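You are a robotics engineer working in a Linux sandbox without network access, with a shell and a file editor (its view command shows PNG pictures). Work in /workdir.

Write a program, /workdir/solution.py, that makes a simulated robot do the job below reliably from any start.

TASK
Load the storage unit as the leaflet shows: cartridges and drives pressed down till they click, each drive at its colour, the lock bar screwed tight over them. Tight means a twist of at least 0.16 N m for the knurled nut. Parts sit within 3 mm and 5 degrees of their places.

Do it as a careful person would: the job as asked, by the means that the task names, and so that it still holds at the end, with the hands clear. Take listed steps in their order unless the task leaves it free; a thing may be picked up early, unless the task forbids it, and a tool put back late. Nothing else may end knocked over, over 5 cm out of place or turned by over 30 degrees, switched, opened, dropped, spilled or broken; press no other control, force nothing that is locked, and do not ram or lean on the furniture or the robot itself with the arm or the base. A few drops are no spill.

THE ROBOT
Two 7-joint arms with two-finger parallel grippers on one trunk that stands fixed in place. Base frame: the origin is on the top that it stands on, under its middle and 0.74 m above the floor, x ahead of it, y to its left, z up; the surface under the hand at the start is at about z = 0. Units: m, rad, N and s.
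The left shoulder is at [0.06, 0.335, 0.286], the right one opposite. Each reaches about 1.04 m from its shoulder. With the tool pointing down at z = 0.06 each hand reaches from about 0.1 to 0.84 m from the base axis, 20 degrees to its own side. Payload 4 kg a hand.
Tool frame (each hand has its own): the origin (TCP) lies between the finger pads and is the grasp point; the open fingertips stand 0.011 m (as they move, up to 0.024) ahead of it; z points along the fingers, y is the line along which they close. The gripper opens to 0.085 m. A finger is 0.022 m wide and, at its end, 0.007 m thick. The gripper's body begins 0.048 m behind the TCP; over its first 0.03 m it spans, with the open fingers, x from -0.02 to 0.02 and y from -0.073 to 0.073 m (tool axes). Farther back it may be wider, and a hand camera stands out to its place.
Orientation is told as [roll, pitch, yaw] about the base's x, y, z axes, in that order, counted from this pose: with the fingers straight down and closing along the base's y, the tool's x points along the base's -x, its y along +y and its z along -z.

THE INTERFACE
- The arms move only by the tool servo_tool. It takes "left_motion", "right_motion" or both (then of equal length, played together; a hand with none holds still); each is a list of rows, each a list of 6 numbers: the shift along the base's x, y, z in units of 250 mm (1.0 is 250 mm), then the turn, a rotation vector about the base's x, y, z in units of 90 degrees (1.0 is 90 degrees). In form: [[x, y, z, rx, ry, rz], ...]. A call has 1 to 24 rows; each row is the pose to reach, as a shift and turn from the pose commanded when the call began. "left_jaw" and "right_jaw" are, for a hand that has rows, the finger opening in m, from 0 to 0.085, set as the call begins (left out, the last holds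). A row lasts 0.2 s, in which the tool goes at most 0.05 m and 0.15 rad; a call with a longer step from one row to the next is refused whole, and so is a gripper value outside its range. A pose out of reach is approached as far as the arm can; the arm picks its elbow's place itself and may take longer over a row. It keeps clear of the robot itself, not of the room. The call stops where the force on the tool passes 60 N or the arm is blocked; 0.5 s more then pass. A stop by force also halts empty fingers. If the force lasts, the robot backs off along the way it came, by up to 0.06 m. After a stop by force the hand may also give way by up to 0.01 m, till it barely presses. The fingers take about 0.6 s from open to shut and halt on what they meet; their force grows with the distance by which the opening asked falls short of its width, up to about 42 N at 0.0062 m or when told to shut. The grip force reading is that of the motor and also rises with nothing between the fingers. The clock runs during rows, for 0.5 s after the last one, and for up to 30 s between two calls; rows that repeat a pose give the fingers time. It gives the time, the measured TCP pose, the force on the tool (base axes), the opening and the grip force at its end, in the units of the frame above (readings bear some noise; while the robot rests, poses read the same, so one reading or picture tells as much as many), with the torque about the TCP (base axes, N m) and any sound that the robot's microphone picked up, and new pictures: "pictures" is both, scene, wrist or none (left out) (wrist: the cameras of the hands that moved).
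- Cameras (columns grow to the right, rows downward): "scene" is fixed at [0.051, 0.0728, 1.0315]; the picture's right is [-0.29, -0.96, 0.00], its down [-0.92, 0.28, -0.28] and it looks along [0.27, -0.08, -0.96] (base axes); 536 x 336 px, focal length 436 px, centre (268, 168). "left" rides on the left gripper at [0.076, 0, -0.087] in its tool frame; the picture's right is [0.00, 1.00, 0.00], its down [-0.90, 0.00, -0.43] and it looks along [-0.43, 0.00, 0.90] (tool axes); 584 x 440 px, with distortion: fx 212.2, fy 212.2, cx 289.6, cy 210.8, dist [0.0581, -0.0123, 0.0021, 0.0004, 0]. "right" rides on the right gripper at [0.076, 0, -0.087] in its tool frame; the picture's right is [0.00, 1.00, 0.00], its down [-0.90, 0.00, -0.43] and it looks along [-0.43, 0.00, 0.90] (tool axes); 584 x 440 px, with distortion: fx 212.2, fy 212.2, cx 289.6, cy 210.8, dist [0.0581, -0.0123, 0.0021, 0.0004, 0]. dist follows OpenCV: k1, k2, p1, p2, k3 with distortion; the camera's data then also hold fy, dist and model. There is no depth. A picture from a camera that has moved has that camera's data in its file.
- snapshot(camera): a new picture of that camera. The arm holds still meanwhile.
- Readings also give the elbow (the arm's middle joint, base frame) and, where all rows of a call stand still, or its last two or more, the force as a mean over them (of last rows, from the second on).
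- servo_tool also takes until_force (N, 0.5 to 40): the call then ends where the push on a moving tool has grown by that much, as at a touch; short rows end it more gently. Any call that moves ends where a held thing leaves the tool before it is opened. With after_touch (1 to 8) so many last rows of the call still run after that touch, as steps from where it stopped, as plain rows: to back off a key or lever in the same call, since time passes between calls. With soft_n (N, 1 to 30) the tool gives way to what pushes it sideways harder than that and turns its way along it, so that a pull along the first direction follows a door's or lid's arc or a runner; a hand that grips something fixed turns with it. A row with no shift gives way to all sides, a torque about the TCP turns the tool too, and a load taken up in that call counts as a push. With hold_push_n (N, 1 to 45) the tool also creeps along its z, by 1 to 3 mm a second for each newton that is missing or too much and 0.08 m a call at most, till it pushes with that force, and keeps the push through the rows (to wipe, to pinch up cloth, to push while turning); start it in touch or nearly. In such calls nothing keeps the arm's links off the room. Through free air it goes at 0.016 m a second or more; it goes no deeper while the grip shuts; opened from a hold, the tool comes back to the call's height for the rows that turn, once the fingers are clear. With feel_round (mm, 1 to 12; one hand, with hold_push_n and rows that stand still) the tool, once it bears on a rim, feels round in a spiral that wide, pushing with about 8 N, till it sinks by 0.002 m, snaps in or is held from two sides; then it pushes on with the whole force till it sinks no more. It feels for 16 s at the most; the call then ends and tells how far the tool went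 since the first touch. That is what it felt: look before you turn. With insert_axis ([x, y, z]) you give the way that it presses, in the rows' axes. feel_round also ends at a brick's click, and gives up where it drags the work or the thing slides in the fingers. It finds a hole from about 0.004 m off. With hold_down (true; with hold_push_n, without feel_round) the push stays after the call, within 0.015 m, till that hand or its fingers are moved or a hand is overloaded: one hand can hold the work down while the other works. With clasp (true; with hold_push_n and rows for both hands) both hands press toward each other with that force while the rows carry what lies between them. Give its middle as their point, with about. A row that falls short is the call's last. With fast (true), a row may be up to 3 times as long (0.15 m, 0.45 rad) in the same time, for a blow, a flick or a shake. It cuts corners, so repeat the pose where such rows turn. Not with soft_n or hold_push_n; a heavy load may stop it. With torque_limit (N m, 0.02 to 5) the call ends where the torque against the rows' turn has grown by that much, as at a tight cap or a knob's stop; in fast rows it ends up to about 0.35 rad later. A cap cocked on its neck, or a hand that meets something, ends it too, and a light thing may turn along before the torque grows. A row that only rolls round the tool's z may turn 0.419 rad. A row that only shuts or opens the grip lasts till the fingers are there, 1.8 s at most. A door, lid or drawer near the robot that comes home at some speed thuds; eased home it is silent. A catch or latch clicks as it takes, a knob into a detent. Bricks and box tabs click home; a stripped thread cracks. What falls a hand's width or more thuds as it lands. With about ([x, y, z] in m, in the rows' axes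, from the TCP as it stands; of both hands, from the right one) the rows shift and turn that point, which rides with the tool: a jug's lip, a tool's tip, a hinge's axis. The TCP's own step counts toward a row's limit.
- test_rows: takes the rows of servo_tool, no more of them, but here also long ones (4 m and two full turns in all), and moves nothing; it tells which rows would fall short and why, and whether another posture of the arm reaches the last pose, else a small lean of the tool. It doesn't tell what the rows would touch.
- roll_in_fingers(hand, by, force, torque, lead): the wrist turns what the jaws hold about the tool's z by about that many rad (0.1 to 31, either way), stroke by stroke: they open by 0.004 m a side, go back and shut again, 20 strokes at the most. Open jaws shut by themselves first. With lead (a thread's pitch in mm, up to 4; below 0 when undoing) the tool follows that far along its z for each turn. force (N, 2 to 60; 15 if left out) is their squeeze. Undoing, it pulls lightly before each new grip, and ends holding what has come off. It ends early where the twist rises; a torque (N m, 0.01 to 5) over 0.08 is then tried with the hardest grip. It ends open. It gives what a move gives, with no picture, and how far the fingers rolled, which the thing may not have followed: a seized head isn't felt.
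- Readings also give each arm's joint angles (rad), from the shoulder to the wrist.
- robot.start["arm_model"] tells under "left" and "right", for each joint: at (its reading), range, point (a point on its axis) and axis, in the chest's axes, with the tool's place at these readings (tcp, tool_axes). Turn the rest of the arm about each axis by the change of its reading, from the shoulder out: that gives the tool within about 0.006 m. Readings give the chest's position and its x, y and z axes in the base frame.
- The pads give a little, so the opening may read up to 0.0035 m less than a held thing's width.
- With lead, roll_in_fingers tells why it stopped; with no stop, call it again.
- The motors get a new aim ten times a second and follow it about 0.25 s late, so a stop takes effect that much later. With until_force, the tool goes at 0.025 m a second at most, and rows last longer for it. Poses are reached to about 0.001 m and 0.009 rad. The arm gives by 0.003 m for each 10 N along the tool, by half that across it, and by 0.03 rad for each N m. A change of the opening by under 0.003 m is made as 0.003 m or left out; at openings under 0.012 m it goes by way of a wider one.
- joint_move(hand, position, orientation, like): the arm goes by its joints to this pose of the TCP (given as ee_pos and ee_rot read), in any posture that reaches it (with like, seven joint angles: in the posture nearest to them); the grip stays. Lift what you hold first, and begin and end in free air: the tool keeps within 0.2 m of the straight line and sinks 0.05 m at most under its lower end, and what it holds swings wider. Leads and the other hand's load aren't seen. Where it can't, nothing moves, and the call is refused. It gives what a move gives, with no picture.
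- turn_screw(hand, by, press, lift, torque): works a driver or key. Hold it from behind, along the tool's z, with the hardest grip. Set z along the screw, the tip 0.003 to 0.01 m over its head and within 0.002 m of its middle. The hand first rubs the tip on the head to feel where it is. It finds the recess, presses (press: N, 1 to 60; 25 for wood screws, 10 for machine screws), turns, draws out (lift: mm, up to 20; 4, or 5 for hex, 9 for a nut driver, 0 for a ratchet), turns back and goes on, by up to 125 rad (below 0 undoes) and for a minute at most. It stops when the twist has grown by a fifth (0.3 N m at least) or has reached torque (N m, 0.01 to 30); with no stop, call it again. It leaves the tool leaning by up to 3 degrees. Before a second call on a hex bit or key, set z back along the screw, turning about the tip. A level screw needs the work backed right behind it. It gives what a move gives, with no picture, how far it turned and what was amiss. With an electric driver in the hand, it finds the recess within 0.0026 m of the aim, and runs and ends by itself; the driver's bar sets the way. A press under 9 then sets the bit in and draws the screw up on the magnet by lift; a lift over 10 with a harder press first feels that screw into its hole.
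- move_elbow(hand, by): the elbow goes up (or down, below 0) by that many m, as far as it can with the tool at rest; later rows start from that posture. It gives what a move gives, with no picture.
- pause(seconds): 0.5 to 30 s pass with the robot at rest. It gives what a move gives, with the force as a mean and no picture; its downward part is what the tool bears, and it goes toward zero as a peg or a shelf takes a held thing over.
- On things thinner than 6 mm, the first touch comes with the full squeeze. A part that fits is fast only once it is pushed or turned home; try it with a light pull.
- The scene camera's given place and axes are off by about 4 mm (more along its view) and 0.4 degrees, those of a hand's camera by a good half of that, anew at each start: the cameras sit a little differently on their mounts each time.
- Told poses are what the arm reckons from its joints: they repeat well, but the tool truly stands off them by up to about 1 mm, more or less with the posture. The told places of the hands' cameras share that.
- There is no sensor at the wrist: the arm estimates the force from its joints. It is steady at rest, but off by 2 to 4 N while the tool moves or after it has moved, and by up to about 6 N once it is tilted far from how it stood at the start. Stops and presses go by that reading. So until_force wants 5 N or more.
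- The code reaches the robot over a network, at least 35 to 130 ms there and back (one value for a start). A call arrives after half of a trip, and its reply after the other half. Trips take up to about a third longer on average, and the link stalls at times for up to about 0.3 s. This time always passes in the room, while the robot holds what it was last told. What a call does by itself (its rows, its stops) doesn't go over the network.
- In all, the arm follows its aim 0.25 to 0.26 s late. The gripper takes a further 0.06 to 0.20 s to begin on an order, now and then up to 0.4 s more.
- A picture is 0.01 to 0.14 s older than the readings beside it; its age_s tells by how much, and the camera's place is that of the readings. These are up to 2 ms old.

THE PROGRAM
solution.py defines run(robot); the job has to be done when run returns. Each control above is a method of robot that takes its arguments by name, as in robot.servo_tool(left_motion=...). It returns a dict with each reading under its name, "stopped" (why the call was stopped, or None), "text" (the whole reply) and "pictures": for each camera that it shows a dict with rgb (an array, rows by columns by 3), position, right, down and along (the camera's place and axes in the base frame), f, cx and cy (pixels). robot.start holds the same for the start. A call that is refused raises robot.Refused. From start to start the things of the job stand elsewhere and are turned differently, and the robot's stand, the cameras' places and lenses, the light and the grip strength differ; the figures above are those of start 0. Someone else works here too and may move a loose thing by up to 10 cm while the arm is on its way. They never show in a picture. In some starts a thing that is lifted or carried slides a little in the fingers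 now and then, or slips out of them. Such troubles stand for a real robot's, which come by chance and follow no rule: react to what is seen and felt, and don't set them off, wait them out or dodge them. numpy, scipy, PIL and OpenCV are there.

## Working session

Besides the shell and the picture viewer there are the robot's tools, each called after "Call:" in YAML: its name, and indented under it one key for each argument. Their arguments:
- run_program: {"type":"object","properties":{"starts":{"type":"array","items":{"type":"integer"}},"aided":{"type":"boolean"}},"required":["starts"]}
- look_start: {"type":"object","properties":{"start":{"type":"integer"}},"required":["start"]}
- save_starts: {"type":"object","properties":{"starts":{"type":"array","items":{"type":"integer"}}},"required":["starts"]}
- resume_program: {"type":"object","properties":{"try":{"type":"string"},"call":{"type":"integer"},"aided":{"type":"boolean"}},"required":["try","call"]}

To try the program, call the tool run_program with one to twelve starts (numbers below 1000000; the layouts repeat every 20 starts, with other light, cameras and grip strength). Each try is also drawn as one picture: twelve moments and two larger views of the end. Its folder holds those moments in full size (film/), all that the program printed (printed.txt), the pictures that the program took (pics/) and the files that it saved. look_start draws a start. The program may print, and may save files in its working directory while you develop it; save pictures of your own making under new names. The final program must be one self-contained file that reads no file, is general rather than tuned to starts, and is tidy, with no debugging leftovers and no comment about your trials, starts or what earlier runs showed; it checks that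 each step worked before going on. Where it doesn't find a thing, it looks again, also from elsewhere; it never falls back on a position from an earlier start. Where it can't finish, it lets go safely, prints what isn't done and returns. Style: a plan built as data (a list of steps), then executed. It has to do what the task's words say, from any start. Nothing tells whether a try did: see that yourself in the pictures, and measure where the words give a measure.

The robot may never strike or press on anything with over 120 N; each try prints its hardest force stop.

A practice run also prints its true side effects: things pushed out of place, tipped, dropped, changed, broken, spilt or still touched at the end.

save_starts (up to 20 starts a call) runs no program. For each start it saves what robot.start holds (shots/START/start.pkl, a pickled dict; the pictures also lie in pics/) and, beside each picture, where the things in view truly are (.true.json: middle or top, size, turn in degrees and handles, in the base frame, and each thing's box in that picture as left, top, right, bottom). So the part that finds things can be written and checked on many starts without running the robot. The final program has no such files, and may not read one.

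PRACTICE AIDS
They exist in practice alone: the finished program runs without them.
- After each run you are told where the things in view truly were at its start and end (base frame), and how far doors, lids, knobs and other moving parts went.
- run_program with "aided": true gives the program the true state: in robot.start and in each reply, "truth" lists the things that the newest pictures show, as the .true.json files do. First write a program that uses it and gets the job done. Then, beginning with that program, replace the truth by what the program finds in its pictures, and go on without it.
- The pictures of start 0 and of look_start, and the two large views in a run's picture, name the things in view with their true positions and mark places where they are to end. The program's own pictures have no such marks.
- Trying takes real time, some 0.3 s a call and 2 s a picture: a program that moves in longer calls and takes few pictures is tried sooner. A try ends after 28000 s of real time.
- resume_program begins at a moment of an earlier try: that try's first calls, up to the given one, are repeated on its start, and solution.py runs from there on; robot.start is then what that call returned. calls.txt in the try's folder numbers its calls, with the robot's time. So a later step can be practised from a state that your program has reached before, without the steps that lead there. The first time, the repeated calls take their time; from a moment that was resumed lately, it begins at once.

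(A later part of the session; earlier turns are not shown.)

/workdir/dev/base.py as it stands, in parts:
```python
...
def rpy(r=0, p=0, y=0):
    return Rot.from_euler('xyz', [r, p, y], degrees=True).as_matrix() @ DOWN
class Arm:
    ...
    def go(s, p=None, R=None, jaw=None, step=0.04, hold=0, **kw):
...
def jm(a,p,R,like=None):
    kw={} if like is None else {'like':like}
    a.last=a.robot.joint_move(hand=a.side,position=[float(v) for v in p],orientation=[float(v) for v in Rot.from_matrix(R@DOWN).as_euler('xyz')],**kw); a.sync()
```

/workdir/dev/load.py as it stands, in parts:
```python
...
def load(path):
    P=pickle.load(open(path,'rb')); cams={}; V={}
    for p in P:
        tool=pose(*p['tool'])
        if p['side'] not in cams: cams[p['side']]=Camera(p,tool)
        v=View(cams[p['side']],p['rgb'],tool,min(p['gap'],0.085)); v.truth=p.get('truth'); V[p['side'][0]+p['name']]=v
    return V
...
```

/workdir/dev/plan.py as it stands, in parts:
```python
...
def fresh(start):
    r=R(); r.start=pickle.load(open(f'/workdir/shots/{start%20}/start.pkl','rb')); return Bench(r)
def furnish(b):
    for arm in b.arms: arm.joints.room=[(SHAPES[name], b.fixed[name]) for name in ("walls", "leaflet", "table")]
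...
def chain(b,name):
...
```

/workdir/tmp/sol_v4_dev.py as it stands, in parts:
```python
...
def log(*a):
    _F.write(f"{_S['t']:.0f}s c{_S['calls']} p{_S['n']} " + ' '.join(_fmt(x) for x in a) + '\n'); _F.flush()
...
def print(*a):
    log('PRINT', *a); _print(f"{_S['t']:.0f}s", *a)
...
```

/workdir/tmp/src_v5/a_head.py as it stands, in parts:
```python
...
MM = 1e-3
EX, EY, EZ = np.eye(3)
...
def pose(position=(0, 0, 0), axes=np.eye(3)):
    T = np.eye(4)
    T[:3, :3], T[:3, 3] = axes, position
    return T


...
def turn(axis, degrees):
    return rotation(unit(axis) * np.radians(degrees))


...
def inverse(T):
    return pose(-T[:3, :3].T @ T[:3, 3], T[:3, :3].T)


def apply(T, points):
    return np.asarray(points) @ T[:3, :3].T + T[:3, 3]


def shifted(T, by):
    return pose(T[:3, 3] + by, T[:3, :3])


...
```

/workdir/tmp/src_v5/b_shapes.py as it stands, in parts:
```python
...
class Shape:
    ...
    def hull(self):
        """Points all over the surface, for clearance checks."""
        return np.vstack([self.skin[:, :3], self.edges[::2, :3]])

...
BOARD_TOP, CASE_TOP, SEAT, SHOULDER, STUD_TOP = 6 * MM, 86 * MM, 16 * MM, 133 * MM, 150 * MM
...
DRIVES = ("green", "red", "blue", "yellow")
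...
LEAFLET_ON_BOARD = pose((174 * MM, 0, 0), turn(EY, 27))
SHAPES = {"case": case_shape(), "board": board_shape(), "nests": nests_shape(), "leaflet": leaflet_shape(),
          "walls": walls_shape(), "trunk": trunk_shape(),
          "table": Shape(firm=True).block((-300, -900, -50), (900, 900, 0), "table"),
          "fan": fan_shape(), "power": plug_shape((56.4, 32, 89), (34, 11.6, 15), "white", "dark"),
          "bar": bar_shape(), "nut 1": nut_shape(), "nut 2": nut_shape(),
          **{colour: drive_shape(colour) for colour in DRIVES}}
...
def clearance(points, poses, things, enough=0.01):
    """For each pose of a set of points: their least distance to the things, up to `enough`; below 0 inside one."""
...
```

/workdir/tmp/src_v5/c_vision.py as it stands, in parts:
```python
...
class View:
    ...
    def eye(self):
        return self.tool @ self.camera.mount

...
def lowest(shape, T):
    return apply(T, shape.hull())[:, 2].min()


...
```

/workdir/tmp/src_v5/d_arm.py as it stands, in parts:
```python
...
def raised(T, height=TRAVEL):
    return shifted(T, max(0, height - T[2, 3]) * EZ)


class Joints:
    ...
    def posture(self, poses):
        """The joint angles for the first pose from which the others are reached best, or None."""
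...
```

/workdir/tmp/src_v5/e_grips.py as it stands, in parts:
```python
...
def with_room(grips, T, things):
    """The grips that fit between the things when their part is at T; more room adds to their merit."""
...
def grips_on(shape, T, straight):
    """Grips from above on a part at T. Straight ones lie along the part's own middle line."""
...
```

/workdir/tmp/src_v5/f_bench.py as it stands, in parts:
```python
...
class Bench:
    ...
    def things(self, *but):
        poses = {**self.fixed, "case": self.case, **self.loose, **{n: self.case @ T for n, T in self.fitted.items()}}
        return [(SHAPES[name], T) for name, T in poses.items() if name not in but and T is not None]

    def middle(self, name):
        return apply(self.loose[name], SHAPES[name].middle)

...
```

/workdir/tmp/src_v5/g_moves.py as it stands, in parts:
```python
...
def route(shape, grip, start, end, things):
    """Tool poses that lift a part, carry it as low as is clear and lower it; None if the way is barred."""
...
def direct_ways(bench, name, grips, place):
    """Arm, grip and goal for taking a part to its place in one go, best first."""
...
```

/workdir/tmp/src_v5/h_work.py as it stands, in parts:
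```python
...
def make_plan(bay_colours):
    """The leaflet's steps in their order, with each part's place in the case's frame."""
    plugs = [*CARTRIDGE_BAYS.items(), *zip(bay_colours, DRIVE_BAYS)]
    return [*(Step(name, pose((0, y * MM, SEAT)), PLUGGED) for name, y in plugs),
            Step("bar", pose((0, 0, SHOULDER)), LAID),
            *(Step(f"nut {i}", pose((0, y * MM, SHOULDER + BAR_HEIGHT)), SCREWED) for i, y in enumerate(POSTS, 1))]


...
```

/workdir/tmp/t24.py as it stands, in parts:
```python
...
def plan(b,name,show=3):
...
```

```bash
cd /workdir; cat > dev/exp_twist.py <<'E'
def nut_yaw(r, y):
    t = r.get('truth') or []
    t = t['things'] if isinstance(t, dict) else t
    return next((x['yaw'] for x in t if 'nut' in x['name'] and abs(x['centre'][1] - y) < .01), None)
def sweep(a, y, degs, pics):
    out = []
    for deg in degs:
        r = a.go(R=rpy(y=-90 + deg), **({'pictures': 'wrist'} if pics else {}))
        out.append(f"{deg}:{r['right_ft_torque'][2]:+.2f}" + (f"({nut_yaw(r, y):.0f})" if pics else ''))
    print(' '.join(out))
def run(robot):
    a = Arm(robot, 'right')
    for y, first in ((0.03, 1), (-0.09, -1)):
        jm(a, (0.355, y, 0.30), rpy(y=-90), like=[1.4, 0.42, 0.7, 1.9, -0.35, 0.95, -1.7])
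        a.go((0.355, y, 0.19), jaw=0.04); a.go((0.355, y, 0.172), step=0.005, hold=2)
        print('nut', y, 'open')
        sweep(a, y, range(0, 41, 4), False); sweep(a, y, range(36, -1, -4), False)
        a.go(jaw=0, hold=6); print('gap', a.last['right_finger_gap'], a.last['right_grip_force'])
        if first < 0:
            sweep(a, y, range(0, -41, -4), True); sweep(a, y, range(-36, 61, 4), True); sweep(a, y, range(56, -61, -4), True)
        else:
            sweep(a, y, range(0, 101, 4), True); sweep(a, y, range(96, -61, -4), True)
        a.go(jaw=0.04, hold=3); a.go((0.355, y, 0.30))
E
cat dev/base.py dev/exp_twist.py > solution.py
```

```text
(no output)
```

Call:
resume_program:
  try: "022_start189"
  call: 475
  aided: true

```text
start 189: the program ran to its end; ended at 1249 s after 186 calls; force stops 0; side effects: none; picture: runs/025_start189/film.png
truly, at the start (base frame, m): lock bar middle [0.28, -0.25, 0.02], turned -90.0 degrees; green drive caddy middle [0.355, 0.186, 0.064], turned -90.0 degrees; red drive caddy middle [0.355, 0.29, 0.064], turned -90.0 degrees; blue drive caddy middle [0.355, 0.134, 0.064], turned -90.0 degrees; yellow drive caddy middle [0.355, 0.238, 0.064], turned -90.0 degrees; fan cartridge middle [0.39, -0.21, 0.058], turned -90.0 degrees; power cartridge middle [0.39, -0.3, 0.058], turned -90.0 degrees; knurled nut middle [0.212, 0.207, 0.013], turned -174.0 degrees; knurled nut middle [0.244, -0.074, 0.013], turned 36.0 degrees; storage case middle [0.355, -0.03, 0.078], turned -90.0 degrees; storage unit leaflet middle [0.63, -0.03, 0.133], turned -90.0 degrees; beige job board middle [0.355, -0.03, 0.008], turned -90.0 degrees
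truly, at the end (base frame, m): lock bar middle [0.355, -0.029, 0.138], turned -90.0 degrees; green drive caddy middle [0.355, 0.006, 0.074], turned -90.0 degrees; red drive caddy middle [0.355, -0.018, 0.074], turned -90.0 degrees; blue drive caddy middle [0.355, -0.042, 0.074], turned -90.0 degrees; yellow drive caddy middle [0.355, -0.066, 0.074], turned -90.0 degrees; fan cartridge middle [0.355, 0.062, 0.068], turned -90.0 degrees; power cartridge middle [0.355, -0.122, 0.068], turned -90.0 degrees; knurled nut middle [0.355, -0.09, 0.15], turned 133.0 degrees; knurled nut middle [0.355, 0.03, 0.15], turned -97.0 degrees; storage case middle [0.355, -0.03, 0.078], turned -90.0 degrees; beige job board middle [0.355, -0.03, 0.008], turned -90.0 degrees; storage unit leaflet middle [0.63, -0.03, 0.133], turned -90.0 degrees
nut 0.03 open
0:+0.02 4:+0.03 8:+0.02 12:-0.07 16:-0.10 20:-0.16 24:-0.13 28:-0.10 32:-0.05 36:-0.03 40:-0.11
36:-0.13 32:-0.14 28:-0.17 24:-0.07 20:-0.22 16:-0.12 12:-0.10 8:-0.07 4:-0.18 0:-0.09
gap 0.0237 33.8
0:-0.10(-84) 4:-0.38(-80) 8:-0.23(-76) 12:-0.17(-72) 16:-0.35(-68) 20:-0.22(-64) 24:-0.10(-60) 28:-0.09(-56) 32:-0.24(-52) 36:-0.30(-48) 40:-0.39(-44) 44:-0.27(-40) 48:-0.10(-36) 52:-0.22(-32) 56:-0.03(-28) 60:-0.12(-24) 64:-0.18(-20) 68:-0.11(-16) 72:-0.05(-12) 76:+0.02(-8) 80:+0.04(-4) 84:-0.04(0) 88:-0.15(5) 92:-0.02(9) 96:+0.06(13) 100:+0.14(16)
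96:-0.03(13) 92:-0.04(9) 88:-0.16(5) 84:-0.19(1) 80:-0.10(-3) 76:-0.04(-7) 72:-0.08(-11) 68:-0.05(-15) 64:+0.03(-19) 60:-0.09(-23) 56:+0.08(-27) 52:+0.02(-31) 48:-0.22(-35) 44:-0.05(-39) 40:-0.10(-42) 36:-0.07(-47) 32:-0.01(-50) 28:+0.13(-54) 24:-0.02(-58) 20:+0.06(-60) 16:+0.14(-60) 12:-0.03(-60) 8:+0.13(-61) 4:+0.09(-64) 0:+0.21(-67) -4:+0.24(-71) -8:+0.16(-75) -12:+0.10(-78) -16:+0.17(-82) -20:+0.29(-85) -24:+0.39(-89) -28:+0.39(-92) -32:+0.22(-95) -36:+0.20(-96) -40:+0.29(-97) -44:+0.14(-97) -48:+0.06(-97) -52:+0.26(-97) -56:+0.15(-97) -60:+0.13(-97)
nut -0.09 open
0:+0.20 4:+0.09 8:+0.12 12:+0.01 16:-0.12 20:-0.21 24:-0.19 28:-0.19 32:-0.05 36:+0.00 40:+0.04
36:-0.04 32:+0.01 28:+0.10 24:-0.03 20:+0.02 16:-0.01 12:-0.06 8:+0.03 4:+0.02 0:-0.11
gap 0.0237 34.1
0:-0.12(146) -4:+0.04(146) -8:+0.04(146) -12:+0.27(146) -16:+0.46(144) -20:+0.36(141) -24:+0.32(137) -28:+0.34(134) -32:+0.16(134) -36:+0.31(134) -40:+0.28(134)
-36:-0.31(134) -32:-0.16(134) -28:-0.08(134) -24:-0.38(134) -20:-0.65(134) -16:-0.43(138) -12:-0.50(142) -8:-0.54(146) -4:-0.28(150) 0:-0.22(155) 4:-0.16(158) 8:-0.15(163) 12:-0.17(167) 16:-0.31(171) 20:-0.25(175) 24:-0.13(179) 28:-0.02(-177) 32:-0.17(-173) 36:-0.21(-169) 40:-0.24(-165) 44:-0.24(-161) 48:-0.09(-157) 52:-0.04(-153) 56:-0.24(-148) 60:-0.16(-144)
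56:-0.01(-148) 52:-0.14(-152) 48:-0.05(-156) 44:-0.10(-160) 40:-0.10(-164) 36:-0.10(-168) 32:+0.03(-172) 28:-0.10(-176) 24:-0.03(-179) 20:-0.10(177) 16:-0.11(173) 12:+0.12(169) 8:-0.04(165) 4:+0.16(162) 0:+0.10(158) -4:+0.32(155) -8:+0.40(151) -12:+0.34(148) -16:+0.34(144) -20:+0.28(141) -24:+0.45(137) -28:+0.56(134) -32:+0.50(134) -36:+0.24(134) -40:+0.33(134) -44:+0.26(134) -48:+0.21(133) -52:+0.10(133) -56:+0.07(133) -60:+0.10(133)
```

```bash
cd /workdir; cp tmp/sol_v5_final.py solution.py
```

```text
(no output)
```

```bash
cd /workdir
cat > tmp/twist.py <<'E'
import glob,pickle,numpy as np
out=[]
for r in sorted(glob.glob('runs/020_*')+glob.glob('runs/019_*')):
    placed={};final={}
    for f in sorted(glob.glob(r+'/v*.pkl'))[-60:]:
        v=pickle.load(open(f,'rb')); t=v['truth'] or []
        t=t['things'] if isinstance(t,dict) else t
        for x in t:
            if 'nut' in x['name'] and v['case'] is not None and abs(x['centre'][0]-v['case'][0,3])<.003 and abs(abs(x['centre'][1]-v['case'][1,3])-.06)<.003:
                k=int(np.sign(x['centre'][1]-v['case'][1,3]))
                if abs(x['centre'][2]-.154)<.0011 and v['part'] is None: placed[k]=x['yaw']
                if abs(x['centre'][2]-.150)<.0006: final[k]=x['yaw']
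    rolls=[l.split()[4] for l in open(r+'/log.txt') if ' roll ' in l]
    d=[(placed[k]-final[k])%360 for k in (1,-1) if k in placed and k in final]; out+=d
    print(r[-3:],d,' '.join(rolls))
print(np.sort(out))
E
python3 tmp/twist.py
```

```text
152 [] 
153 [] 
154 [] 
155 [] 
156 [] 
157 [] 
158 [] 
159 [] 
160 [] 
161 [] 
162 [] 
163 [] 
164 [32.0, 32.0] 15.0 14.5 8.6 0.017 15.0 15.0 8.1 0.035
165 [34.0, 32.0] 15.0 14.7 8.5 0.017 15.0 15.0 7.8 0.035
166 [40.0, 37.0] 15.0 15.0 8.1 0.017 15.0 15.0 7.8 0.035
167 [37.0, 28.0] 15.0 14.5 8.6 0.017 15.0 15.0 7.9 0.017
168 [31.0, 34.0] 15.0 15.0 7.9 0.035 15.0 15.0 8.0 0.017
169 [37.0, 30.0] 15.0 14.5 9.1 0.035 15.0 15.0 8.7 0.017
170 [32.0, 30.0] 15.0 14.5 8.6 0.035 15.0 15.0 8.1 0.035
171 [37.0, 33.0] 15.0 14.7 8.4 0.017 15.0 15.0 8.3 0.035
172 [31.0, 32.0] 15.0 14.3 9.0 0.017 15.0 14.8 8.5 0.035
173 [37.0, 35.0] 15.0 14.5 8.6 0.035 15.0 15.0 8.1 0.035
174 [33.0, 37.0] 15.0 14.7 8.5 0.035 15.0 15.0 8.3 0.017
175 [34.0, 37.0] 15.0 14.8 8.1 0.035 15.0 15.0 8.4 0.035
[28. 30. 30. 31. 31. 32. 32. 32. 32. 32. 33. 33. 34. 34. 34. 35. 37. 37.
 37. 37. 37. 37. 37. 40.]
```

```bash
cd /workdir; cat dev/load.py dev/bench_plan.py dev/plan.py | head -120; python3 - <<'E'
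import json,glob,numpy as np
rows={}
for s in range(20):
    T={}
    for f in glob.glob(f'/workdir/shots/{s}/pics/*.true.json'):
        for x in json.load(open(f))['things']: T[(x['name'],tuple(x['centre']))]=x
    c=next((x['centre'] for x in T.values() if 'board' in x['name'] or 'case' in x['name']))
    for x in T.values():
        if any(k in x['name'] for k in ('nut','cartridge')): rows.setdefault(x['name'],[]).append((*np.round((np.array(x['centre'])-c)[:2]*1e3).astype(int).tolist(),int(x['centre'][2]*1e3)))
for k,v in rows.items(): print(k,sorted(v))
E
```

```text
import pickle,glob,time,sys,os
for f in sorted(glob.glob('/workdir/src/[a-z]_*.py')): exec(compile(open(f).read(),f,'exec'))
np.set_printoptions(precision=3,suppress=True,linewidth=200)
def load(path):
    P=pickle.load(open(path,'rb')); cams={}; V={}
    for p in P:
        tool=pose(*p['tool'])
        if p['side'] not in cams: cams[p['side']]=Camera(p,tool)
        v=View(cams[p['side']],p['rgb'],tool,min(p['gap'],0.085)); v.truth=p.get('truth'); V[p['side'][0]+p['name']]=v
    return V
def truth(V):
    T={}
    for v in V.values():
        t=v.truth['things'] if isinstance(v.truth,dict) else v.truth
        for n in t: T[(n['name'],tuple(np.round(np.array(n['centre'])/0.02)) if 'nut' in n['name'] else 0)]=n
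    return list(T.values())
def overlay(view,items,things=[],sc=2,gamma=0.8):
    im=cv2.resize((255*(np.clip(view.rgb[...,::-1],0,255)/255.)**gamma).astype(np.uint8),None,fx=sc,fy=sc,interpolation=cv2.INTER_CUBIC)
    for shape,T in items:
        pts,_=view.edge_points(shape,T,[t for t in things if t[0] is not shape])
        for a in view.project(pts): cv2.circle(im,tuple(((a+0.5)*sc-0.5).round().astype(int).tolist()),1,(255,0,255),-1)
    return im[::-1,::-1]
def calibrated(s):
    V=load(f'runs/008_start{s}/P.pkl'); cal=pickle.load(open('tmp/cal.pkl','rb'))
    for h in 'rl': V[h+'A'].camera.mount=cal[s,h][0]
    case=cal[s,'r'][1]; board=pose(case[:3,3])
    things=[(SHAPES['table'],np.eye(4)),(SHAPES['trunk'],np.eye(4)),(SHAPES['board'],board),(SHAPES['nests'],board),(SHAPES['walls'],board),(SHAPES['leaflet'],board@LEAFLET_ON_BOARD),(SHAPES['case'],case)]
    return V,case,things
STARTS=(20,21,22,23,25,26,28,32,33,34,35,36)
def wire(view,things,sc=2,gamma=0.7,col=(255,0,255),im=None):
    if im is None: im=cv2.resize((255*(np.clip(view.rgb[...,::-1],0,255)/255.)**gamma).astype(np.uint8),None,fx=sc,fy=sc,interpolation=cv2.INTER_CUBIC)
    for shape,T in things:
        for low,high in shape.boxes:
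            c=np.array(list(itertools.product(*zip(low,high))))
            for i,j in itertools.combinations(range(8),2):
                if (c[i]!=c[j]).sum()==1:
                    p=apply(T,np.linspace(c[i],c[j],20)); loc=apply(inverse(view.eye),p); p=p[(loc[:,2]>0.01)&(np.abs(loc[:,:2]).max(1)<1.7*loc[:,2])]
                    if len(p)>1: cv2.polylines(im,[((view.project(p)+0.5)*sc-0.5).round().astype(np.int32)],False,col,1)
    return im
def topdown(view,z=0.0,x=(-0.1,1.0),y=(-1.0,1.0),res=0.0025):
    X,Y=np.meshgrid(np.arange(x[1],x[0],-res),np.arange(y[1],y[0],-res),indexing='ij')
    P=np.stack([X,Y,X*0+z],-1); loc=apply(inverse(view.eye),P); px=view.camera.project(loc)
    ok=(loc[...,2]>0.01)&(np.abs(loc[...,:2]).max(-1)<1.6*loc[...,2])&(px>0).all(-1)&(px<view.camera.size).all(-1)
    return (np.clip(view.sample(px),0,255)[...,::-1]*ok[...,None]).astype(np.uint8)
exec(open('/workdir/dev/plan.py').read())
import re
D=pickle.load(open('/workdir/tmp/fallen.pkl','rb')); k,m=map(int,sys.argv[2].split('/'))
keys=[key for key in sorted(D) if re.search(sys.argv[1],f"{key[0][9:]}:{key[1]} {D[key]['name']}")]
for key in keys[k::m]:
    d=D[key]; v=rv(key[0],d['sets'][0][-1]); b=full(v,int(key[0][9:])); name=d['name']; b.fitted.pop(name,None); b.loose[name]=d['T']
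    print(f"{key[0][9:]}:{key[1]} s{d['sup']:.2f}",chain(b,name),flush=True)
exec(open('/workdir/dev/rv.py').read())
class R: pass
def fresh(start):
    r=R(); r.start=pickle.load(open(f'/workdir/shots/{start%20}/start.pkl','rb')); return Bench(r)
def furnish(b):
    for arm in b.arms: arm.joints.room=[(SHAPES[name], b.fixed[name]) for name in ("walls", "leaflet", "table")]
def full(v,start):
    b=fresh(start)
    b.fixed,b.case,b.loose,b.fitted=v.bench.fixed,v.bench.case,dict(v.bench.loose),dict(v.bench.fitted); furnish(b)
    return b
def describe(b,name,m):
    T=b.loose[name]
    s=f'{m.purpose} {m.arm.side[0]} {m.grip.kind} m{m.grip.merit:.2f} tilt{180-lean(T@m.grip.tool):.0f}/{180-lean(m.goal@m.grip.tool):.0f} yaw{heading(T@m.grip.tool@pose(axes=DOWN)):.0f}/{heading(m.goal@m.grip.tool@pose(axes=DOWN)):.0f}'
    if m.purpose!='fit': s+=f' to {((apply(m.goal,SHAPES[name].middle)-b.case[:3,3])*1e3).round()} lean{lean(m.goal):.0f}'
    return s
def chain(b,name):
    step=[s for s in make_plan(DRIVES) if s.part==name][0]; line=f'{name} at {((b.middle(name)-b.case[:3,3])*1e3).round()} lean{lean(b.loose[name]):.0f}'
    for i in range(5):
        t0=time.time(); m=next(moves(b,name,step.place),None)
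        if m is None: line+=f' | NONE {time.time()-t0:.1f}s'; break
        line+=f' | {describe(b,name,m)} {time.time()-t0:.1f}s'
        if m.purpose=='fit': break
        b.loose[name]=m.goal
        if SHAPES[name].round and lean(m.goal)<40: b.loose[name]=pose(m.goal[:3,3]*(1,1,0)+BOARD_TOP*EZ)
    else: line+=' | LOOP'
    b.loose.pop(name); b.fitted[name]=step.place
    return line
fan cartridge [(2, -145, 58), (35, -180, 58), (35, -180, 58), (35, -180, 58), (91, -204, 58), (93, -103, 19), (94, -115, 20), (95, -98, 19), (97, -112, 19), (97, -103, 19), (98, -110, 19), (99, -117, 20), (100, -70, 19), (102, -124, 19), (106, -147, 19), (108, -155, 19), (109, -162, 19), (109, -84, 19), (111, -123, 19), (113, -170, 19)]
power cartridge [(-21, -291, 58), (11, -326, 22), (26, -329, 22), (35, -270, 58), (35, -270, 58), (35, -270, 58), (35, -270, 58), (35, -270, 58), (35, -270, 58), (35, -270, 58), (43, -328, 22), (69, -326, 22), (89, -321, 22), (100, -248, 22), (102, -294, 22), (103, -299, 22), (103, -256, 22), (105, -278, 22), (106, -246, 22), (110, -245, 22)]
knurled nut [(-240, 7, 7), (-234, 141, 7), (-233, -9, 7), (-205, -25, 7), (-199, 174, 7), (-175, 135, 7), (-172, -9, 7), (-170, 173, 9), (-168, 208, 10), (-165, 82, 11), (-165, 252, 11), (-154, 76, 13), (-151, 175, 13), (-143, -32, 13), (-143, 237, 13), (-141, 141, 13), (-136, 119, 13), (-133, 83, 13), (-130, 60, 13), (-129, 43, 13), (-129, 134, 13), (-128, 113, 13), (-125, 272, 13), (-124, 30, 13), (-123, -62, 13), (-123, 7, 13), (-122, -82, 13), (-122, 73, 13), (-117, -143, 13), (-116, 333, 13), (-111, -44, 13), (-105, 79, 13), (-94, 163, 13), (-88, 16, 13), (-87, -57, 13), (-86, 306, 13), (-72, 213, 13), (-71, 308, 13), (-68, 149, 13), (-64, 217, 13)]
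```

```bash
cd /workdir; cat > dev/layouts.py <<'E'
exec(open('/workdir/dev/plan.py').read())
def layout(seed):
    g=np.random.default_rng(seed); b=fresh(seed)
    board=pose((g.choice([.305,.355]),g.choice([-.13,-.08,-.03,.02]),0))
    b.case=board; b.fixed.update(board=board,nests=board,walls=board,leaflet=board@LEAFLET_ON_BOARD); furnish(b)
    for n,y in zip(('blue','green','yellow','red'),(164,216,268,320)): b.loose[n]=board@pose((0,y*MM,BOARD_TOP))
    b.loose['bar']=board@pose((-75*MM,-220*MM,15*MM))
    for n,x,y in (('power',(-.03,.125),(-.35,-.2)),('fan',(-.01,.125),(-.22,-.06)),('nut 1',(-.25,-.06),(-.15,.34)),('nut 2',(-.25,-.06),(-.15,.34))):
        s=SHAPES[n]
        for _ in range(2000):
            R=turn(EZ,g.uniform(0,360))@(np.eye(3) if s.round or g.random()<.2 else turn(EX,90))
            T=pose((g.uniform(*x),g.uniform(*y),0)-R@s.middle,R); T=board@T
            on=abs(apply(inverse(board)@T,s.middle)[0])<.16
            T=shifted(T,(BOARD_TOP*on-lowest(s,T))*EZ)
            if clearance(s.hull(),shifted(T,.5*MM*EZ),b.things(n,'table',*['board']*int(on)))[0]>3*MM and apply(T,s.middle)[0]>.1: break
        b.loose[n]=T
    return b
if __name__=='__main__':
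  for seed in range(int(sys.argv[1]),int(sys.argv[2])):
    b=layout(seed); counts=[]
    for step in make_plan(DRIVES):
        if step.part in DRIVES or step.part=='bar': b.loose.pop(step.part); b.fitted[step.part]=step.place; continue
        line=chain(b,step.part); counts.append(line.count('|'))
        if 'NONE' in line or 'LOOP' in line or 'shove' in line or counts[-1]>2: print(seed,b.case[:2,3],line,flush=True)
    print('#',seed,counts,flush=True)
E
export OMP_NUM_THREADS=1 OPENBLAS_NUM_THREADS=1
(timeout 550 python3 dev/layouts.py 0 100 > tmp/lay0.txt 2>&1 &  timeout 550 python3 dev/layouts.py 100 200 > tmp/lay1.txt 2>&1; wait); cat tmp/lay0.txt tmp/lay1.txt | grep -c '^#';  cat tmp/lay0.txt tmp/lay1.txt | grep -v '^#' | cut -c1-330 | head -40
```

```text
135
0 [ 0.355 -0.03 ] fan at [ 122. -110.   19.] lean90 | set down r (0, 90) m2.38 tilt0/0 yaw-132/-90 to [ 120. -380.   19.] lean90 3.0s | set down r (1, -45) m2.26 tilt45/45 yaw90/30 to [ 120. -380.   58.] lean0 1.3s | fit r (0, 0) m2.23 tilt0/0 yaw-150/-90 0.6s
1 [ 0.305 -0.03 ] fan at [122. -66.  19.] lean90 | set down r (0, 90) m2.36 tilt0/0 yaw-169/-90 to [ 120. -380.   19.] lean90 2.5s | set down r (1, -45) m2.26 tilt45/45 yaw90/60 to [ 120. -380.   58.] lean0 1.2s | fit r (0, 0) m2.23 tilt0/0 yaw-120/-90 0.6s
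2 [ 0.355 -0.08 ] fan at [ 117. -100.   19.] lean90 | set down r (0, 90) m2.38 tilt0/0 yaw-47/-90 to [ 120. -380.   19.] lean90 2.6s | set down r (1, -45) m2.26 tilt45/45 yaw90/30 to [ 120. -380.   58.] lean0 1.4s | fit r (0, 0) m2.23 tilt0/0 yaw-150/-90 0.5s
5 [0.355 0.02 ] power at [  14. -342.   22.] lean90 | set down r (1, -90) m2.38 tilt0/0 yaw-159/-90 to [  20. -380.   22.] lean90 3.7s | set down r (1, -60) m2.30 tilt30/60 yaw-90/-60 to [ 100. -380.   58.] lean0 2.0s | fit r (1, 0) m2.23 tilt0/0 yaw-60/-90 0.6s
5 [0.355 0.02 ] fan at [111. -80.  19.] lean90 | set down r (1, -90) m2.33 tilt0/0 yaw-137/-90 to [ 120. -380.   19.] lean90 3.1s | set down r (1, -60) m2.25 tilt30/60 yaw-90/-90 to [ 120. -380.   58.] lean0 1.5s | fit r (1, 0) m2.23 tilt0/0 yaw-90/-90 0.7s
7 [ 0.355 -0.03 ] fan at [ 114. -119.   19.] lean90 | set down r (0, 90) m2.32 tilt0/0 yaw-85/-90 to [ 120. -380.   19.] lean90 3.2s | set down r (1, -45) m2.26 tilt45/45 yaw90/30 to [ 120. -380.   58.] lean0 1.7s | fit r (0, 0) m2.23 tilt0/0 yaw-150/-90 0.7s
8 [ 0.355 -0.08 ] fan at [ 121. -102.   19.] lean90 | set down r (1, -75) m2.34 tilt15/15 yaw-29/-90 to [ 120. -380.   19.] lean90 3.2s | set down r (1, -60) m2.25 tilt30/60 yaw-90/-90 to [ 120. -380.   58.] lean0 1.4s | fit r (1, 0) m2.23 tilt0/0 yaw-90/-90 0.7s
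10 [0.355 0.02 ] power at [ 115. -328.   22.] lean90 | set down r (1, -90) m2.38 tilt0/0 yaw-179/-90 to [ 120. -380.   22.] lean90 3.6s | set down r (1, -60) m2.30 tilt30/60 yaw-90/-60 to [-120.  -80.   58.] lean0 2.0s | fit r (1, 0) m2.23 tilt0/0 yaw-60/-90 0.5s
13 [0.355 0.02 ] fan at [123. -91.  19.] lean90 | set down r (0, 90) m2.38 tilt0/0 yaw-143/-90 to [ 120. -380.   19.] lean90 3.3s | set down r (1, -45) m2.26 tilt45/45 yaw90/30 to [ 120. -380.   58.] lean0 1.8s | fit r (0, 0) m2.23 tilt0/0 yaw-150/-90 0.8s
21 [0.305 0.02 ] nut 2 at [-186.  282.    7.] lean0 | shove l None m0.00 tilt40/40 yaw135/135 to [-217.  166.    7.] lean0 36.6s | fit r (11, 0) m1.71 tilt0/0 yaw-105/-105 0.7s
23 [ 0.305 -0.03 ] power at [  85. -347.   22.] lean90 | set down r (0, 90) m2.38 tilt0/0 yaw-24/-90 to [  80. -380.   22.] lean90 2.7s | set down r (1, -60) m2.30 tilt30/60 yaw90/60 to [  80. -380.   58.] lean0 1.2s | fit r (0, 0) m2.23 tilt0/0 yaw-120/-90 0.4s
23 [ 0.305 -0.03 ] fan at [ 117. -118.   19.] lean90 | set down r (1, -90) m2.38 tilt0/0 yaw-175/-90 to [ 120. -380.   19.] lean90 3.1s | set down r (1, -60) m2.25 tilt30/60 yaw-90/-90 to [ 120. -380.   58.] lean0 1.5s | fit r (1, 0) m2.23 tilt0/0 yaw-90/-90 0.7s
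26 [ 0.355 -0.08 ] fan at [116. -68.  19.] lean90 | set down r (1, -105) m2.28 tilt15/15 yaw-120/-90 to [ 120. -380.   19.] lean90 3.1s | set down r (1, -60) m2.25 tilt30/60 yaw-90/-90 to [ 120. -380.   58.] lean0 1.6s | fit r (1, 0) m2.23 tilt0/0 yaw-90/-90 0.8s
29 [ 0.355 -0.13 ] fan at [120. -61.  19.] lean90 | set down r (1, -90) m2.38 tilt0/0 yaw-18/-90 to [ 120. -380.   19.] lean90 2.1s | set down r (1, -60) m2.25 tilt30/60 yaw-90/-90 to [ 120. -380.   58.] lean0 1.2s | fit r (1, 0) m2.23 tilt0/0 yaw-90/-90 0.7s
30 [ 0.305 -0.13 ] power at [ 107. -327.   22.] lean90 | set down r (1, -90) m2.38 tilt0/0 yaw178/-90 to [ 100. -380.   22.] lean90 5.4s | set down r (1, -45) m2.24 tilt45/45 yaw-90/-90 to [ 100. -380.   58.] lean0 2.8s | fit r (1, 0) m2.23 tilt0/0 yaw-90/-90 0.6s
36 [ 0.305 -0.13 ] fan at [ 93. -73.  19.] lean90 | shove r None m0.00 tilt20/20 yaw0/0 to [ 123. -125.   19.] lean90 2.0s | set down r (1, -60) m2.22 tilt30/60 yaw84/30 to [ 120. -380.   58.] lean0 1.0s | fit r (0, 0) m2.23 tilt0/0 yaw-150/-90 0.5s
39 [ 0.355 -0.03 ] fan at [ 109. -111.   19.] lean90 | set down r (1, -90) m2.38 tilt0/0 yaw173/-90 to [ 100. -380.   19.] lean90 2.5s | set down r (1, -60) m2.25 tilt30/60 yaw-90/-90 to [ 120. -300.   58.] lean0 1.4s | fit r (1, 0) m2.23 tilt0/0 yaw-90/-90 0.5s
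39 [ 0.355 -0.03 ] nut 1 at [-229.  334.    7.] lean0 | shove l None m0.00 tilt40/40 yaw-165/-165 to [-198.  218.    7.] lean0 77.4s | fit r (13, 0) m1.74 tilt0/0 yaw-90/-90 0.4s
40 [ 0.355 -0.03 ] fan at [ 116. -129.   19.] lean90 | set down r (0, 90) m2.38 tilt0/0 yaw-50/-90 to [ 120. -380.   19.] lean90 3.5s | set down r (1, -45) m2.26 tilt45/45 yaw90/30 to [ 120. -380.   58.] lean0 1.8s | fit r (0, 0) m2.23 tilt0/0 yaw-150/-90 0.8s
41 [0.355 0.02 ] fan at [122. -72.  19.] lean90 | set down r (0, 75) m2.32 tilt15/15 yaw-115/-90 to [ 120. -380.   19.] lean90 3.6s | set down r (1, -45) m2.26 tilt45/45 yaw90/30 to [ 120. -380.   58.] lean0 1.9s | fit r (0, 0) m2.23 tilt0/0 yaw-150/-90 0.8s
43 [ 0.355 -0.03 ] fan at [117. -60.  19.] lean90 | set down r (1, -105) m2.22 tilt15/15 yaw-110/-90 to [ 120. -380.   19.] lean90 3.1s | set down r (1, -60) m2.25 tilt30/60 yaw-90/-90 to [ 120. -380.   58.] lean0 1.5s | fit r (1, 0) m2.23 tilt0/0 yaw-90/-90 0.7s
44 [ 0.355 -0.13 ] power at [ 120. -326.   22.] lean90 | set down r (0, 90) m2.38 tilt0/0 yaw-177/-90 to [ 120. -380.   22.] lean90 3.2s | set down r (1, -60) m2.30 tilt30/60 yaw90/30 to [ 120. -380.   58.] lean0 1.5s | fit r (0, 0) m2.23 tilt0/0 yaw-150/-90 0.6s
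45 [ 0.355 -0.03 ] fan at [ 116. -122.   19.] lean90 | set down r (0, 90) m2.38 tilt0/0 yaw170/-90 to [ 120. -380.   19.] lean90 3.2s | set down r (1, -45) m2.26 tilt45/45 yaw90/30 to [ 120. -380.   58.] lean0 1.7s | fit r (0, 0) m2.23 tilt0/0 yaw-150/-90 0.7s
48 [ 0.305 -0.08 ] power at [  17. -347.   22.] lean90 | set down r (1, -90) m2.38 tilt0/0 yaw166/-90 to [  20. -380.   22.] lean90 3.0s | set down r (1, -60) m2.30 tilt30/60 yaw-90/-90 to [ 120. -300.   58.] lean0 2.5s | fit r (1, 0) m2.23 tilt0/0 yaw-90/-90 0.5s
48 [ 0.305 -0.08 ] fan at [112. -79.  19.] lean90 | set down r (0, 90) m2.38 tilt0/0 yaw-168/-90 to [ 120. -380.   19.] lean90 3.2s | set down r (1, -45) m2.26 tilt45/45 yaw90/30 to [ 120. -380.   58.] lean0 1.8s | fit r (0, 0) m2.23 tilt0/0 yaw-150/-90 0.7s
51 [0.305 0.02 ] power at [ 124. -318.   22.] lean90 | set down r (0, 90) m2.38 tilt0/0 yaw-0/-90 to [ 120. -380.   22.] lean90 2.2s | set down r (1, -60) m2.30 tilt30/60 yaw90/60 to [ 120. -380.   58.] lean0 1.0s | fit r (0, 0) m2.23 tilt0/0 yaw-120/-90 0.4s
52 [ 0.355 -0.03 ] power at [  60. -341.   22.] lean90 | set down r (1, -90) m2.37 tilt0/0 yaw-174/-90 to [  60. -380.   22.] lean90 2.5s | set down r (1, -60) m2.30 tilt30/60 yaw-90/-60 to [  60. -380.   58.] lean0 1.5s | fit r (1, 0) m2.23 tilt0/0 yaw-60/-90 0.6s
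54 [ 0.305 -0.13 ] fan at [106. -65.  19.] lean90 | shove r None m0.00 tilt20/20 yaw-15/-15 to [128. -86.  19.] lean90 2.6s | set down r (1, -60) m1.96 tilt30/60 yaw84/30 to [ 120. -380.   58.] lean0 1.5s | fit r (0, 0) m2.23 tilt0/0 yaw-150/-90 0.7s
55 [0.355 0.02 ] power at [ 117. -340.   22.] lean90 | set down r (1, -90) m2.38 tilt0/0 yaw-179/-90 to [ 120. -380.   22.] lean90 3.2s | set down r (1, -60) m2.30 tilt30/60 yaw-90/-90 to [ 120. -380.   58.] lean0 1.6s | fit r (1, 0) m2.23 tilt0/0 yaw-90/-90 0.6s
57 [ 0.305 -0.03 ] power at [ 100. -337.   22.] lean90 | set down r (1, -90) m2.38 tilt0/0 yaw-171/-90 to [ 100. -380.   22.] lean90 3.2s | set down r (1, -60) m2.30 tilt30/60 yaw-90/-60 to [ 100. -380.   58.] lean0 1.6s | fit r (1, 0) m2.23 tilt0/0 yaw-60/-90 0.6s
106 [0.355 0.02 ] fan at [ 122. -136.   19.] lean90 | set down r (0, 90) m2.38 tilt0/0 yaw-81/-90 to [ 120. -380.   19.] lean90 2.4s | set down r (1, -45) m2.26 tilt45/45 yaw90/30 to [ 120. -380.   58.] lean0 1.2s | fit r (0, 0) m2.23 tilt0/0 yaw-150/-90 0.5s
110 [0.355 0.02 ] fan at [100. -76.  19.] lean90 | set down l (0, 120) m1.59 tilt30/30 yaw71/180 to [-120.  -80.   19.] lean90 6.2s | set down r (1, -60) m1.84 tilt30/60 yaw-0/-60 to [-120.  -80.   58.] lean0 1.8s | fit l (0, 0) m2.23 tilt0/0 yaw120/90 0.6s
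113 [ 0.305 -0.13 ] fan at [ 118. -123.   19.] lean90 | set down r (1, -90) m2.37 tilt0/0 yaw-45/-90 to [ 120. -380.   19.] lean90 3.3s | set down r (1, -60) m2.25 tilt30/60 yaw-90/-90 to [ 120. -380.   58.] lean0 1.5s | fit r (1, 0) m2.23 tilt0/0 yaw-90/-90 0.7s
114 [ 0.305 -0.03 ] power at [ 124. -226.   22.] lean90 | set down r (1, -90) m2.38 tilt0/0 yaw-30/-90 to [ 120. -380.   22.] lean90 3.3s | set down r (1, -60) m2.30 tilt30/60 yaw-90/-90 to [ 120. -380.   58.] lean0 1.6s | fit r (1, 0) m2.23 tilt0/0 yaw-90/-90 0.6s
115 [ 0.355 -0.03 ] fan at [117. -64.  19.] lean90 | set down r (1, -90) m2.38 tilt0/0 yaw-25/-90 to [ 120. -380.   19.] lean90 3.3s | set down r (1, -60) m2.25 tilt30/60 yaw-90/-90 to [ 120. -380.   58.] lean0 1.5s | fit r (1, 0) m2.23 tilt0/0 yaw-90/-90 0.7s
119 [0.305 0.02 ] fan at [ 120. -135.   19.] lean90 | set down r (1, -75) m2.34 tilt15/15 yaw-25/-90 to [ 120. -380.   19.] lean90 3.0s | set down r (1, -60) m2.25 tilt30/60 yaw-90/-90 to [ 120. -380.   58.] lean0 1.6s | fit r (1, 0) m2.23 tilt0/0 yaw-90/-90 0.7s
121 [ 0.305 -0.03 ] fan at [ 124. -116.   19.] lean90 | set down r (0, 90) m2.34 tilt0/0 yaw-157/-90 to [ 120. -380.   19.] lean90 3.1s | set down r (1, -45) m2.26 tilt45/45 yaw90/60 to [ 120. -380.   58.] lean0 1.7s | fit r (0, 0) m2.23 tilt0/0 yaw-120/-90 0.7s
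125 [0.305 0.02 ] fan at [ 104. -130.   19.] lean90 | set down r (0, 90) m2.36 tilt0/0 yaw-67/-90 to [ 100. -380.   19.] lean90 3.5s | set down r (1, -45) m2.26 tilt45/45 yaw90/-120 to [ 100. -380.   58.] lean0 1.4s | fit r (1, 0) m2.23 tilt0/0 yaw-120/-90 0.6s
127 [ 0.355 -0.13 ] fan at [ 109. -144.   19.] lean90 | set down r (0, 90) m2.23 tilt0/0 yaw-58/-90 to [ 100. -380.   19.] lean90 2.7s | set down r (1, -45) m2.26 tilt45/45 yaw90/-120 to [ 100. -380.   58.] lean0 1.3s | fit r (1, 0) m2.23 tilt0/0 yaw-120/-90 0.7s
131 [ 0.305 -0.03 ] power at [  -7. -338.   22.] lean90 | set down r (0, 105) m2.35 tilt15/15 yaw-54/-90 to [  40. -380.   22.] lean90 3.4s | set down r (1, -60) m2.30 tilt30/60 yaw90/-120 to [  40. -380.   58.] lean0 1.3s | fit r (1, 0) m2.23 tilt0/0 yaw-120/-90 0.6s
```

```bash
cd /workdir; cat tmp/lay0.txt tmp/lay1.txt | grep -c "NONE\|LOOP"; cat tmp/lay0.txt tmp/lay1.txt | grep "NONE\|LOOP\|shove" | cut -c1-150; cat tmp/lay0.txt tmp/lay1.txt | grep -c shove
```

```text
1
21 [0.305 0.02 ] nut 2 at [-186.  282.    7.] lean0 | shove l None m0.00 tilt40/40 yaw135/135 to [-217.  166.    7.] lean0 36.6s | fit r (11, 0) m1.71
36 [ 0.305 -0.13 ] fan at [ 93. -73.  19.] lean90 | shove r None m0.00 tilt20/20 yaw0/0 to [ 123. -125.   19.] lean90 2.0s | set down r (1, -60) m2.22
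39 [ 0.355 -0.03 ] nut 1 at [-229.  334.    7.] lean0 | shove l None m0.00 tilt40/40 yaw-165/-165 to [-198.  218.    7.] lean0 77.4s | fit r (13, 0) m
54 [ 0.305 -0.13 ] fan at [106. -65.  19.] lean90 | shove r None m0.00 tilt20/20 yaw-15/-15 to [128. -86.  19.] lean90 2.6s | set down r (1, -60) m1.9
135 [ 0.305 -0.03 ] nut 1 at [-72.  81.  13.] lean0 | NONE 7.9s
136 [ 0.355 -0.13 ] nut 1 at [ -70. -120.   13.] lean0 | shove r None m0.00 tilt40/40 yaw-75/-75 to [ -49. -141.   13.] lean0 11.8s | fit r (12, 0) m1
5
```

```bash
cd /workdir; cat > tmp/dbg.py <<'E'
__name__='x'
exec(open('/workdir/dev/layouts.py').read())
b=layout(135)
for step in make_plan(DRIVES)[:7]: b.loose.pop(step.part); b.fitted[step.part]=step.place
name='nut 1'; shape=SHAPES[name]; T=b.loose[name]; step=make_plan(DRIVES)[7]
print({n:((b.middle(n)-b.case[:3,3])*1e3).round() for n in b.loose})
for straight in (True,False):
    every=grips_on(shape,T,straight); grips=with_room(every,T,b.things(name)); print(straight,len(every),len(grips),sorted({g.kind for g in grips}))
    ways=direct_ways(b,name,grips,step.place); print(len(ways))
    for arm,grip,goal in ways[:8]:
        poses=route(shape,grip,T@grip.tool,goal@grip.tool,b.things(name)); print(arm.side,grip.kind,poses is not None, poses and arm.joints.posture([raised(poses[1]),*poses,raised(poses[-1])]) is not None)
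E
OMP_NUM_THREADS=1 python3 tmp/dbg.py
```

```text
{'nut 1': array([-72.,  81.,  13.]), 'nut 2': array([-87.,  50.,  13.])}
True 360 0 []
0
False 6224 0 []
0
```

```bash
cd /workdir; python3 - <<'E'
import glob,json,numpy as np
from PIL import Image,ImageDraw
fs=sorted(glob.glob('runs/021_start179/pics/*.png'))
sel=[]
for f in fs[-34:]:
    j=json.load(open(f[:-4]+'.json')); print(f.split('/')[-1][:-4],np.round(j['position'],3),end='; ')
    if j['position'][2]<0.19: sel.append(fs.index(f))
i=sel[0]; tiles=[]
for f in fs[i-1:i+7]:
    im=Image.open(f).convert('RGB').rotate(180).resize((365,275)); ImageDraw.Draw(im).text((4,4),f.split('/')[-1],fill=(255,255,0)); tiles.append(np.array(im))
Image.fromarray(np.vstack([np.hstack(tiles[:4]),np.hstack(tiles[4:])])).save('tmp/n179.png')
E
```

```text
341_left [ 0.356 -0.118  0.27 ]; 356_right [0.354 0.036 0.28 ]; 369_left [0.354 0.164 0.386]; 371_left [0.355 0.163 0.252]; 380_left [ 0.356 -0.141  0.362]; 386_left [ 0.356 -0.14   0.27 ]; 398_right [0.354 0.012 0.28 ]; 408_right [ 0.281 -0.264  0.415]; 410_right [ 0.28  -0.264  0.184]; 419_right [ 0.354 -0.044  0.322]; 425_right [ 0.356 -0.038  0.298]; 435_right [0.354 0.047 0.29 ]; 446_left [ 0.245 -0.098  0.386]; 448_left [ 0.245 -0.097  0.199]; 461_right [ 0.25  -0.028  0.307]; 467_right [0.355 0.077 0.307]; 472_right [ 0.458 -0.019  0.307]; 477_right [ 0.087 -0.02   0.307]; 482_right [0.232 0.126 0.307]; 488_right [ 0.378 -0.006  0.307]; 494_left [0.167 0.04  0.385]; 496_left [0.168 0.04  0.149]; 504_left [ 0.355 -0.045  0.291]; 510_left [ 0.356 -0.041  0.272]; 515_left [ 0.355 -0.043  0.27 ]; 529_right [0.354 0.108 0.306]; 553_right [0.195 0.176 0.387]; 555_right [0.196 0.176 0.15 ]; 564_right [ 0.354 -0.011  0.292]; 569_right [ 0.353 -0.01   0.27 ]; 582_right [ 0.354 -0.013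  0.304]; 608_right [ 0.25  -0.027  0.307]; 613_right [0.354 0.077 0.307]; 618_right [ 0.458 -0.018  0.307]; 
```

View /workdir/tmp/n179.png

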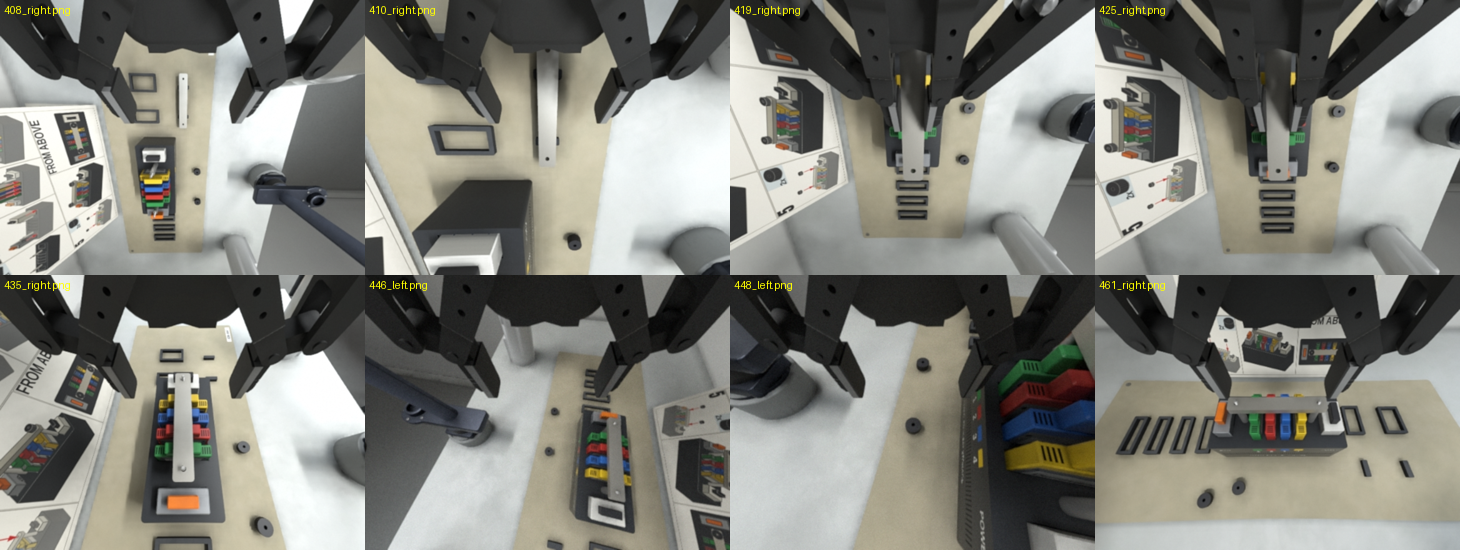

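```bash
cd /workdir; cat > tmp/dbg.py <<'E'
__name__='x'
exec(open('/workdir/dev/layouts.py').read())
import cProfile,pstats
b=layout(39)
for step in make_plan(DRIVES)[:7]: b.loose.pop(step.part); b.fitted[step.part]=step.place
p=cProfile.Profile(); p.enable(); print(chain(b,'nut 1')); p.disable()
pstats.Stats(p).sort_stats('cumtime').print_stats(16)
E
OMP_NUM_THREADS=1 python3 tmp/dbg.py | cut -c1-170 | grep -v '^$'
```

```text
nut 1 at [-229.  334.    7.] lean0 | shove l None m0.00 tilt40/40 yaw-165/-165 to [-198.  218.    7.] lean0 106.8s | fit r (13, 0) m1.74 tilt0/0 yaw-90/-90 0.4s
         24108348 function calls (24108342 primitive calls) in 107.218 seconds
   Ordered by: cumulative time
   List reduced from 257 to 16 due to restriction <16>
   ncalls  tottime  percall  cumtime  percall filename:lineno(function)
        1    0.005    0.005  107.246  107.246 <string>:16(chain)
        2    0.000    0.000  107.239   53.620 {built-in method builtins.next}
        4    0.013    0.003  107.239   26.810 /workdir/src/g_moves.py:151(moves)
        6    0.020    0.003   97.106   16.184 /workdir/src/g_moves.py:89(carries)
     6493   42.485    0.007   63.075    0.010 /workdir/src/b_shapes.py:320(clearance)
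      236    0.177    0.001   58.437    0.248 /workdir/src/g_moves.py:24(route)
      237    0.069    0.000   38.063    0.161 /workdir/src/d_arm.py:65(posture)
     1178    0.510    0.000   35.442    0.030 /workdir/src/d_arm.py:53(follow)
    41982    1.754    0.000   35.349    0.001 /workdir/src/d_arm.py:42(solve)
   104279   10.100    0.000   26.326    0.000 /workdir/src/d_arm.py:31(forward)
    81952   10.538    0.000   10.538    0.000 {method 'nonzero' of 'numpy.ndarray' objects}
   986795    9.276    0.000    9.276    0.000 {Rodrigues}
      209    0.069    0.000    8.619    0.041 /workdir/src/e_grips.py:10(with_room)
   872167    1.110    0.000    8.602    0.000 /workdir/src/a_head.py:36(rotation)
```

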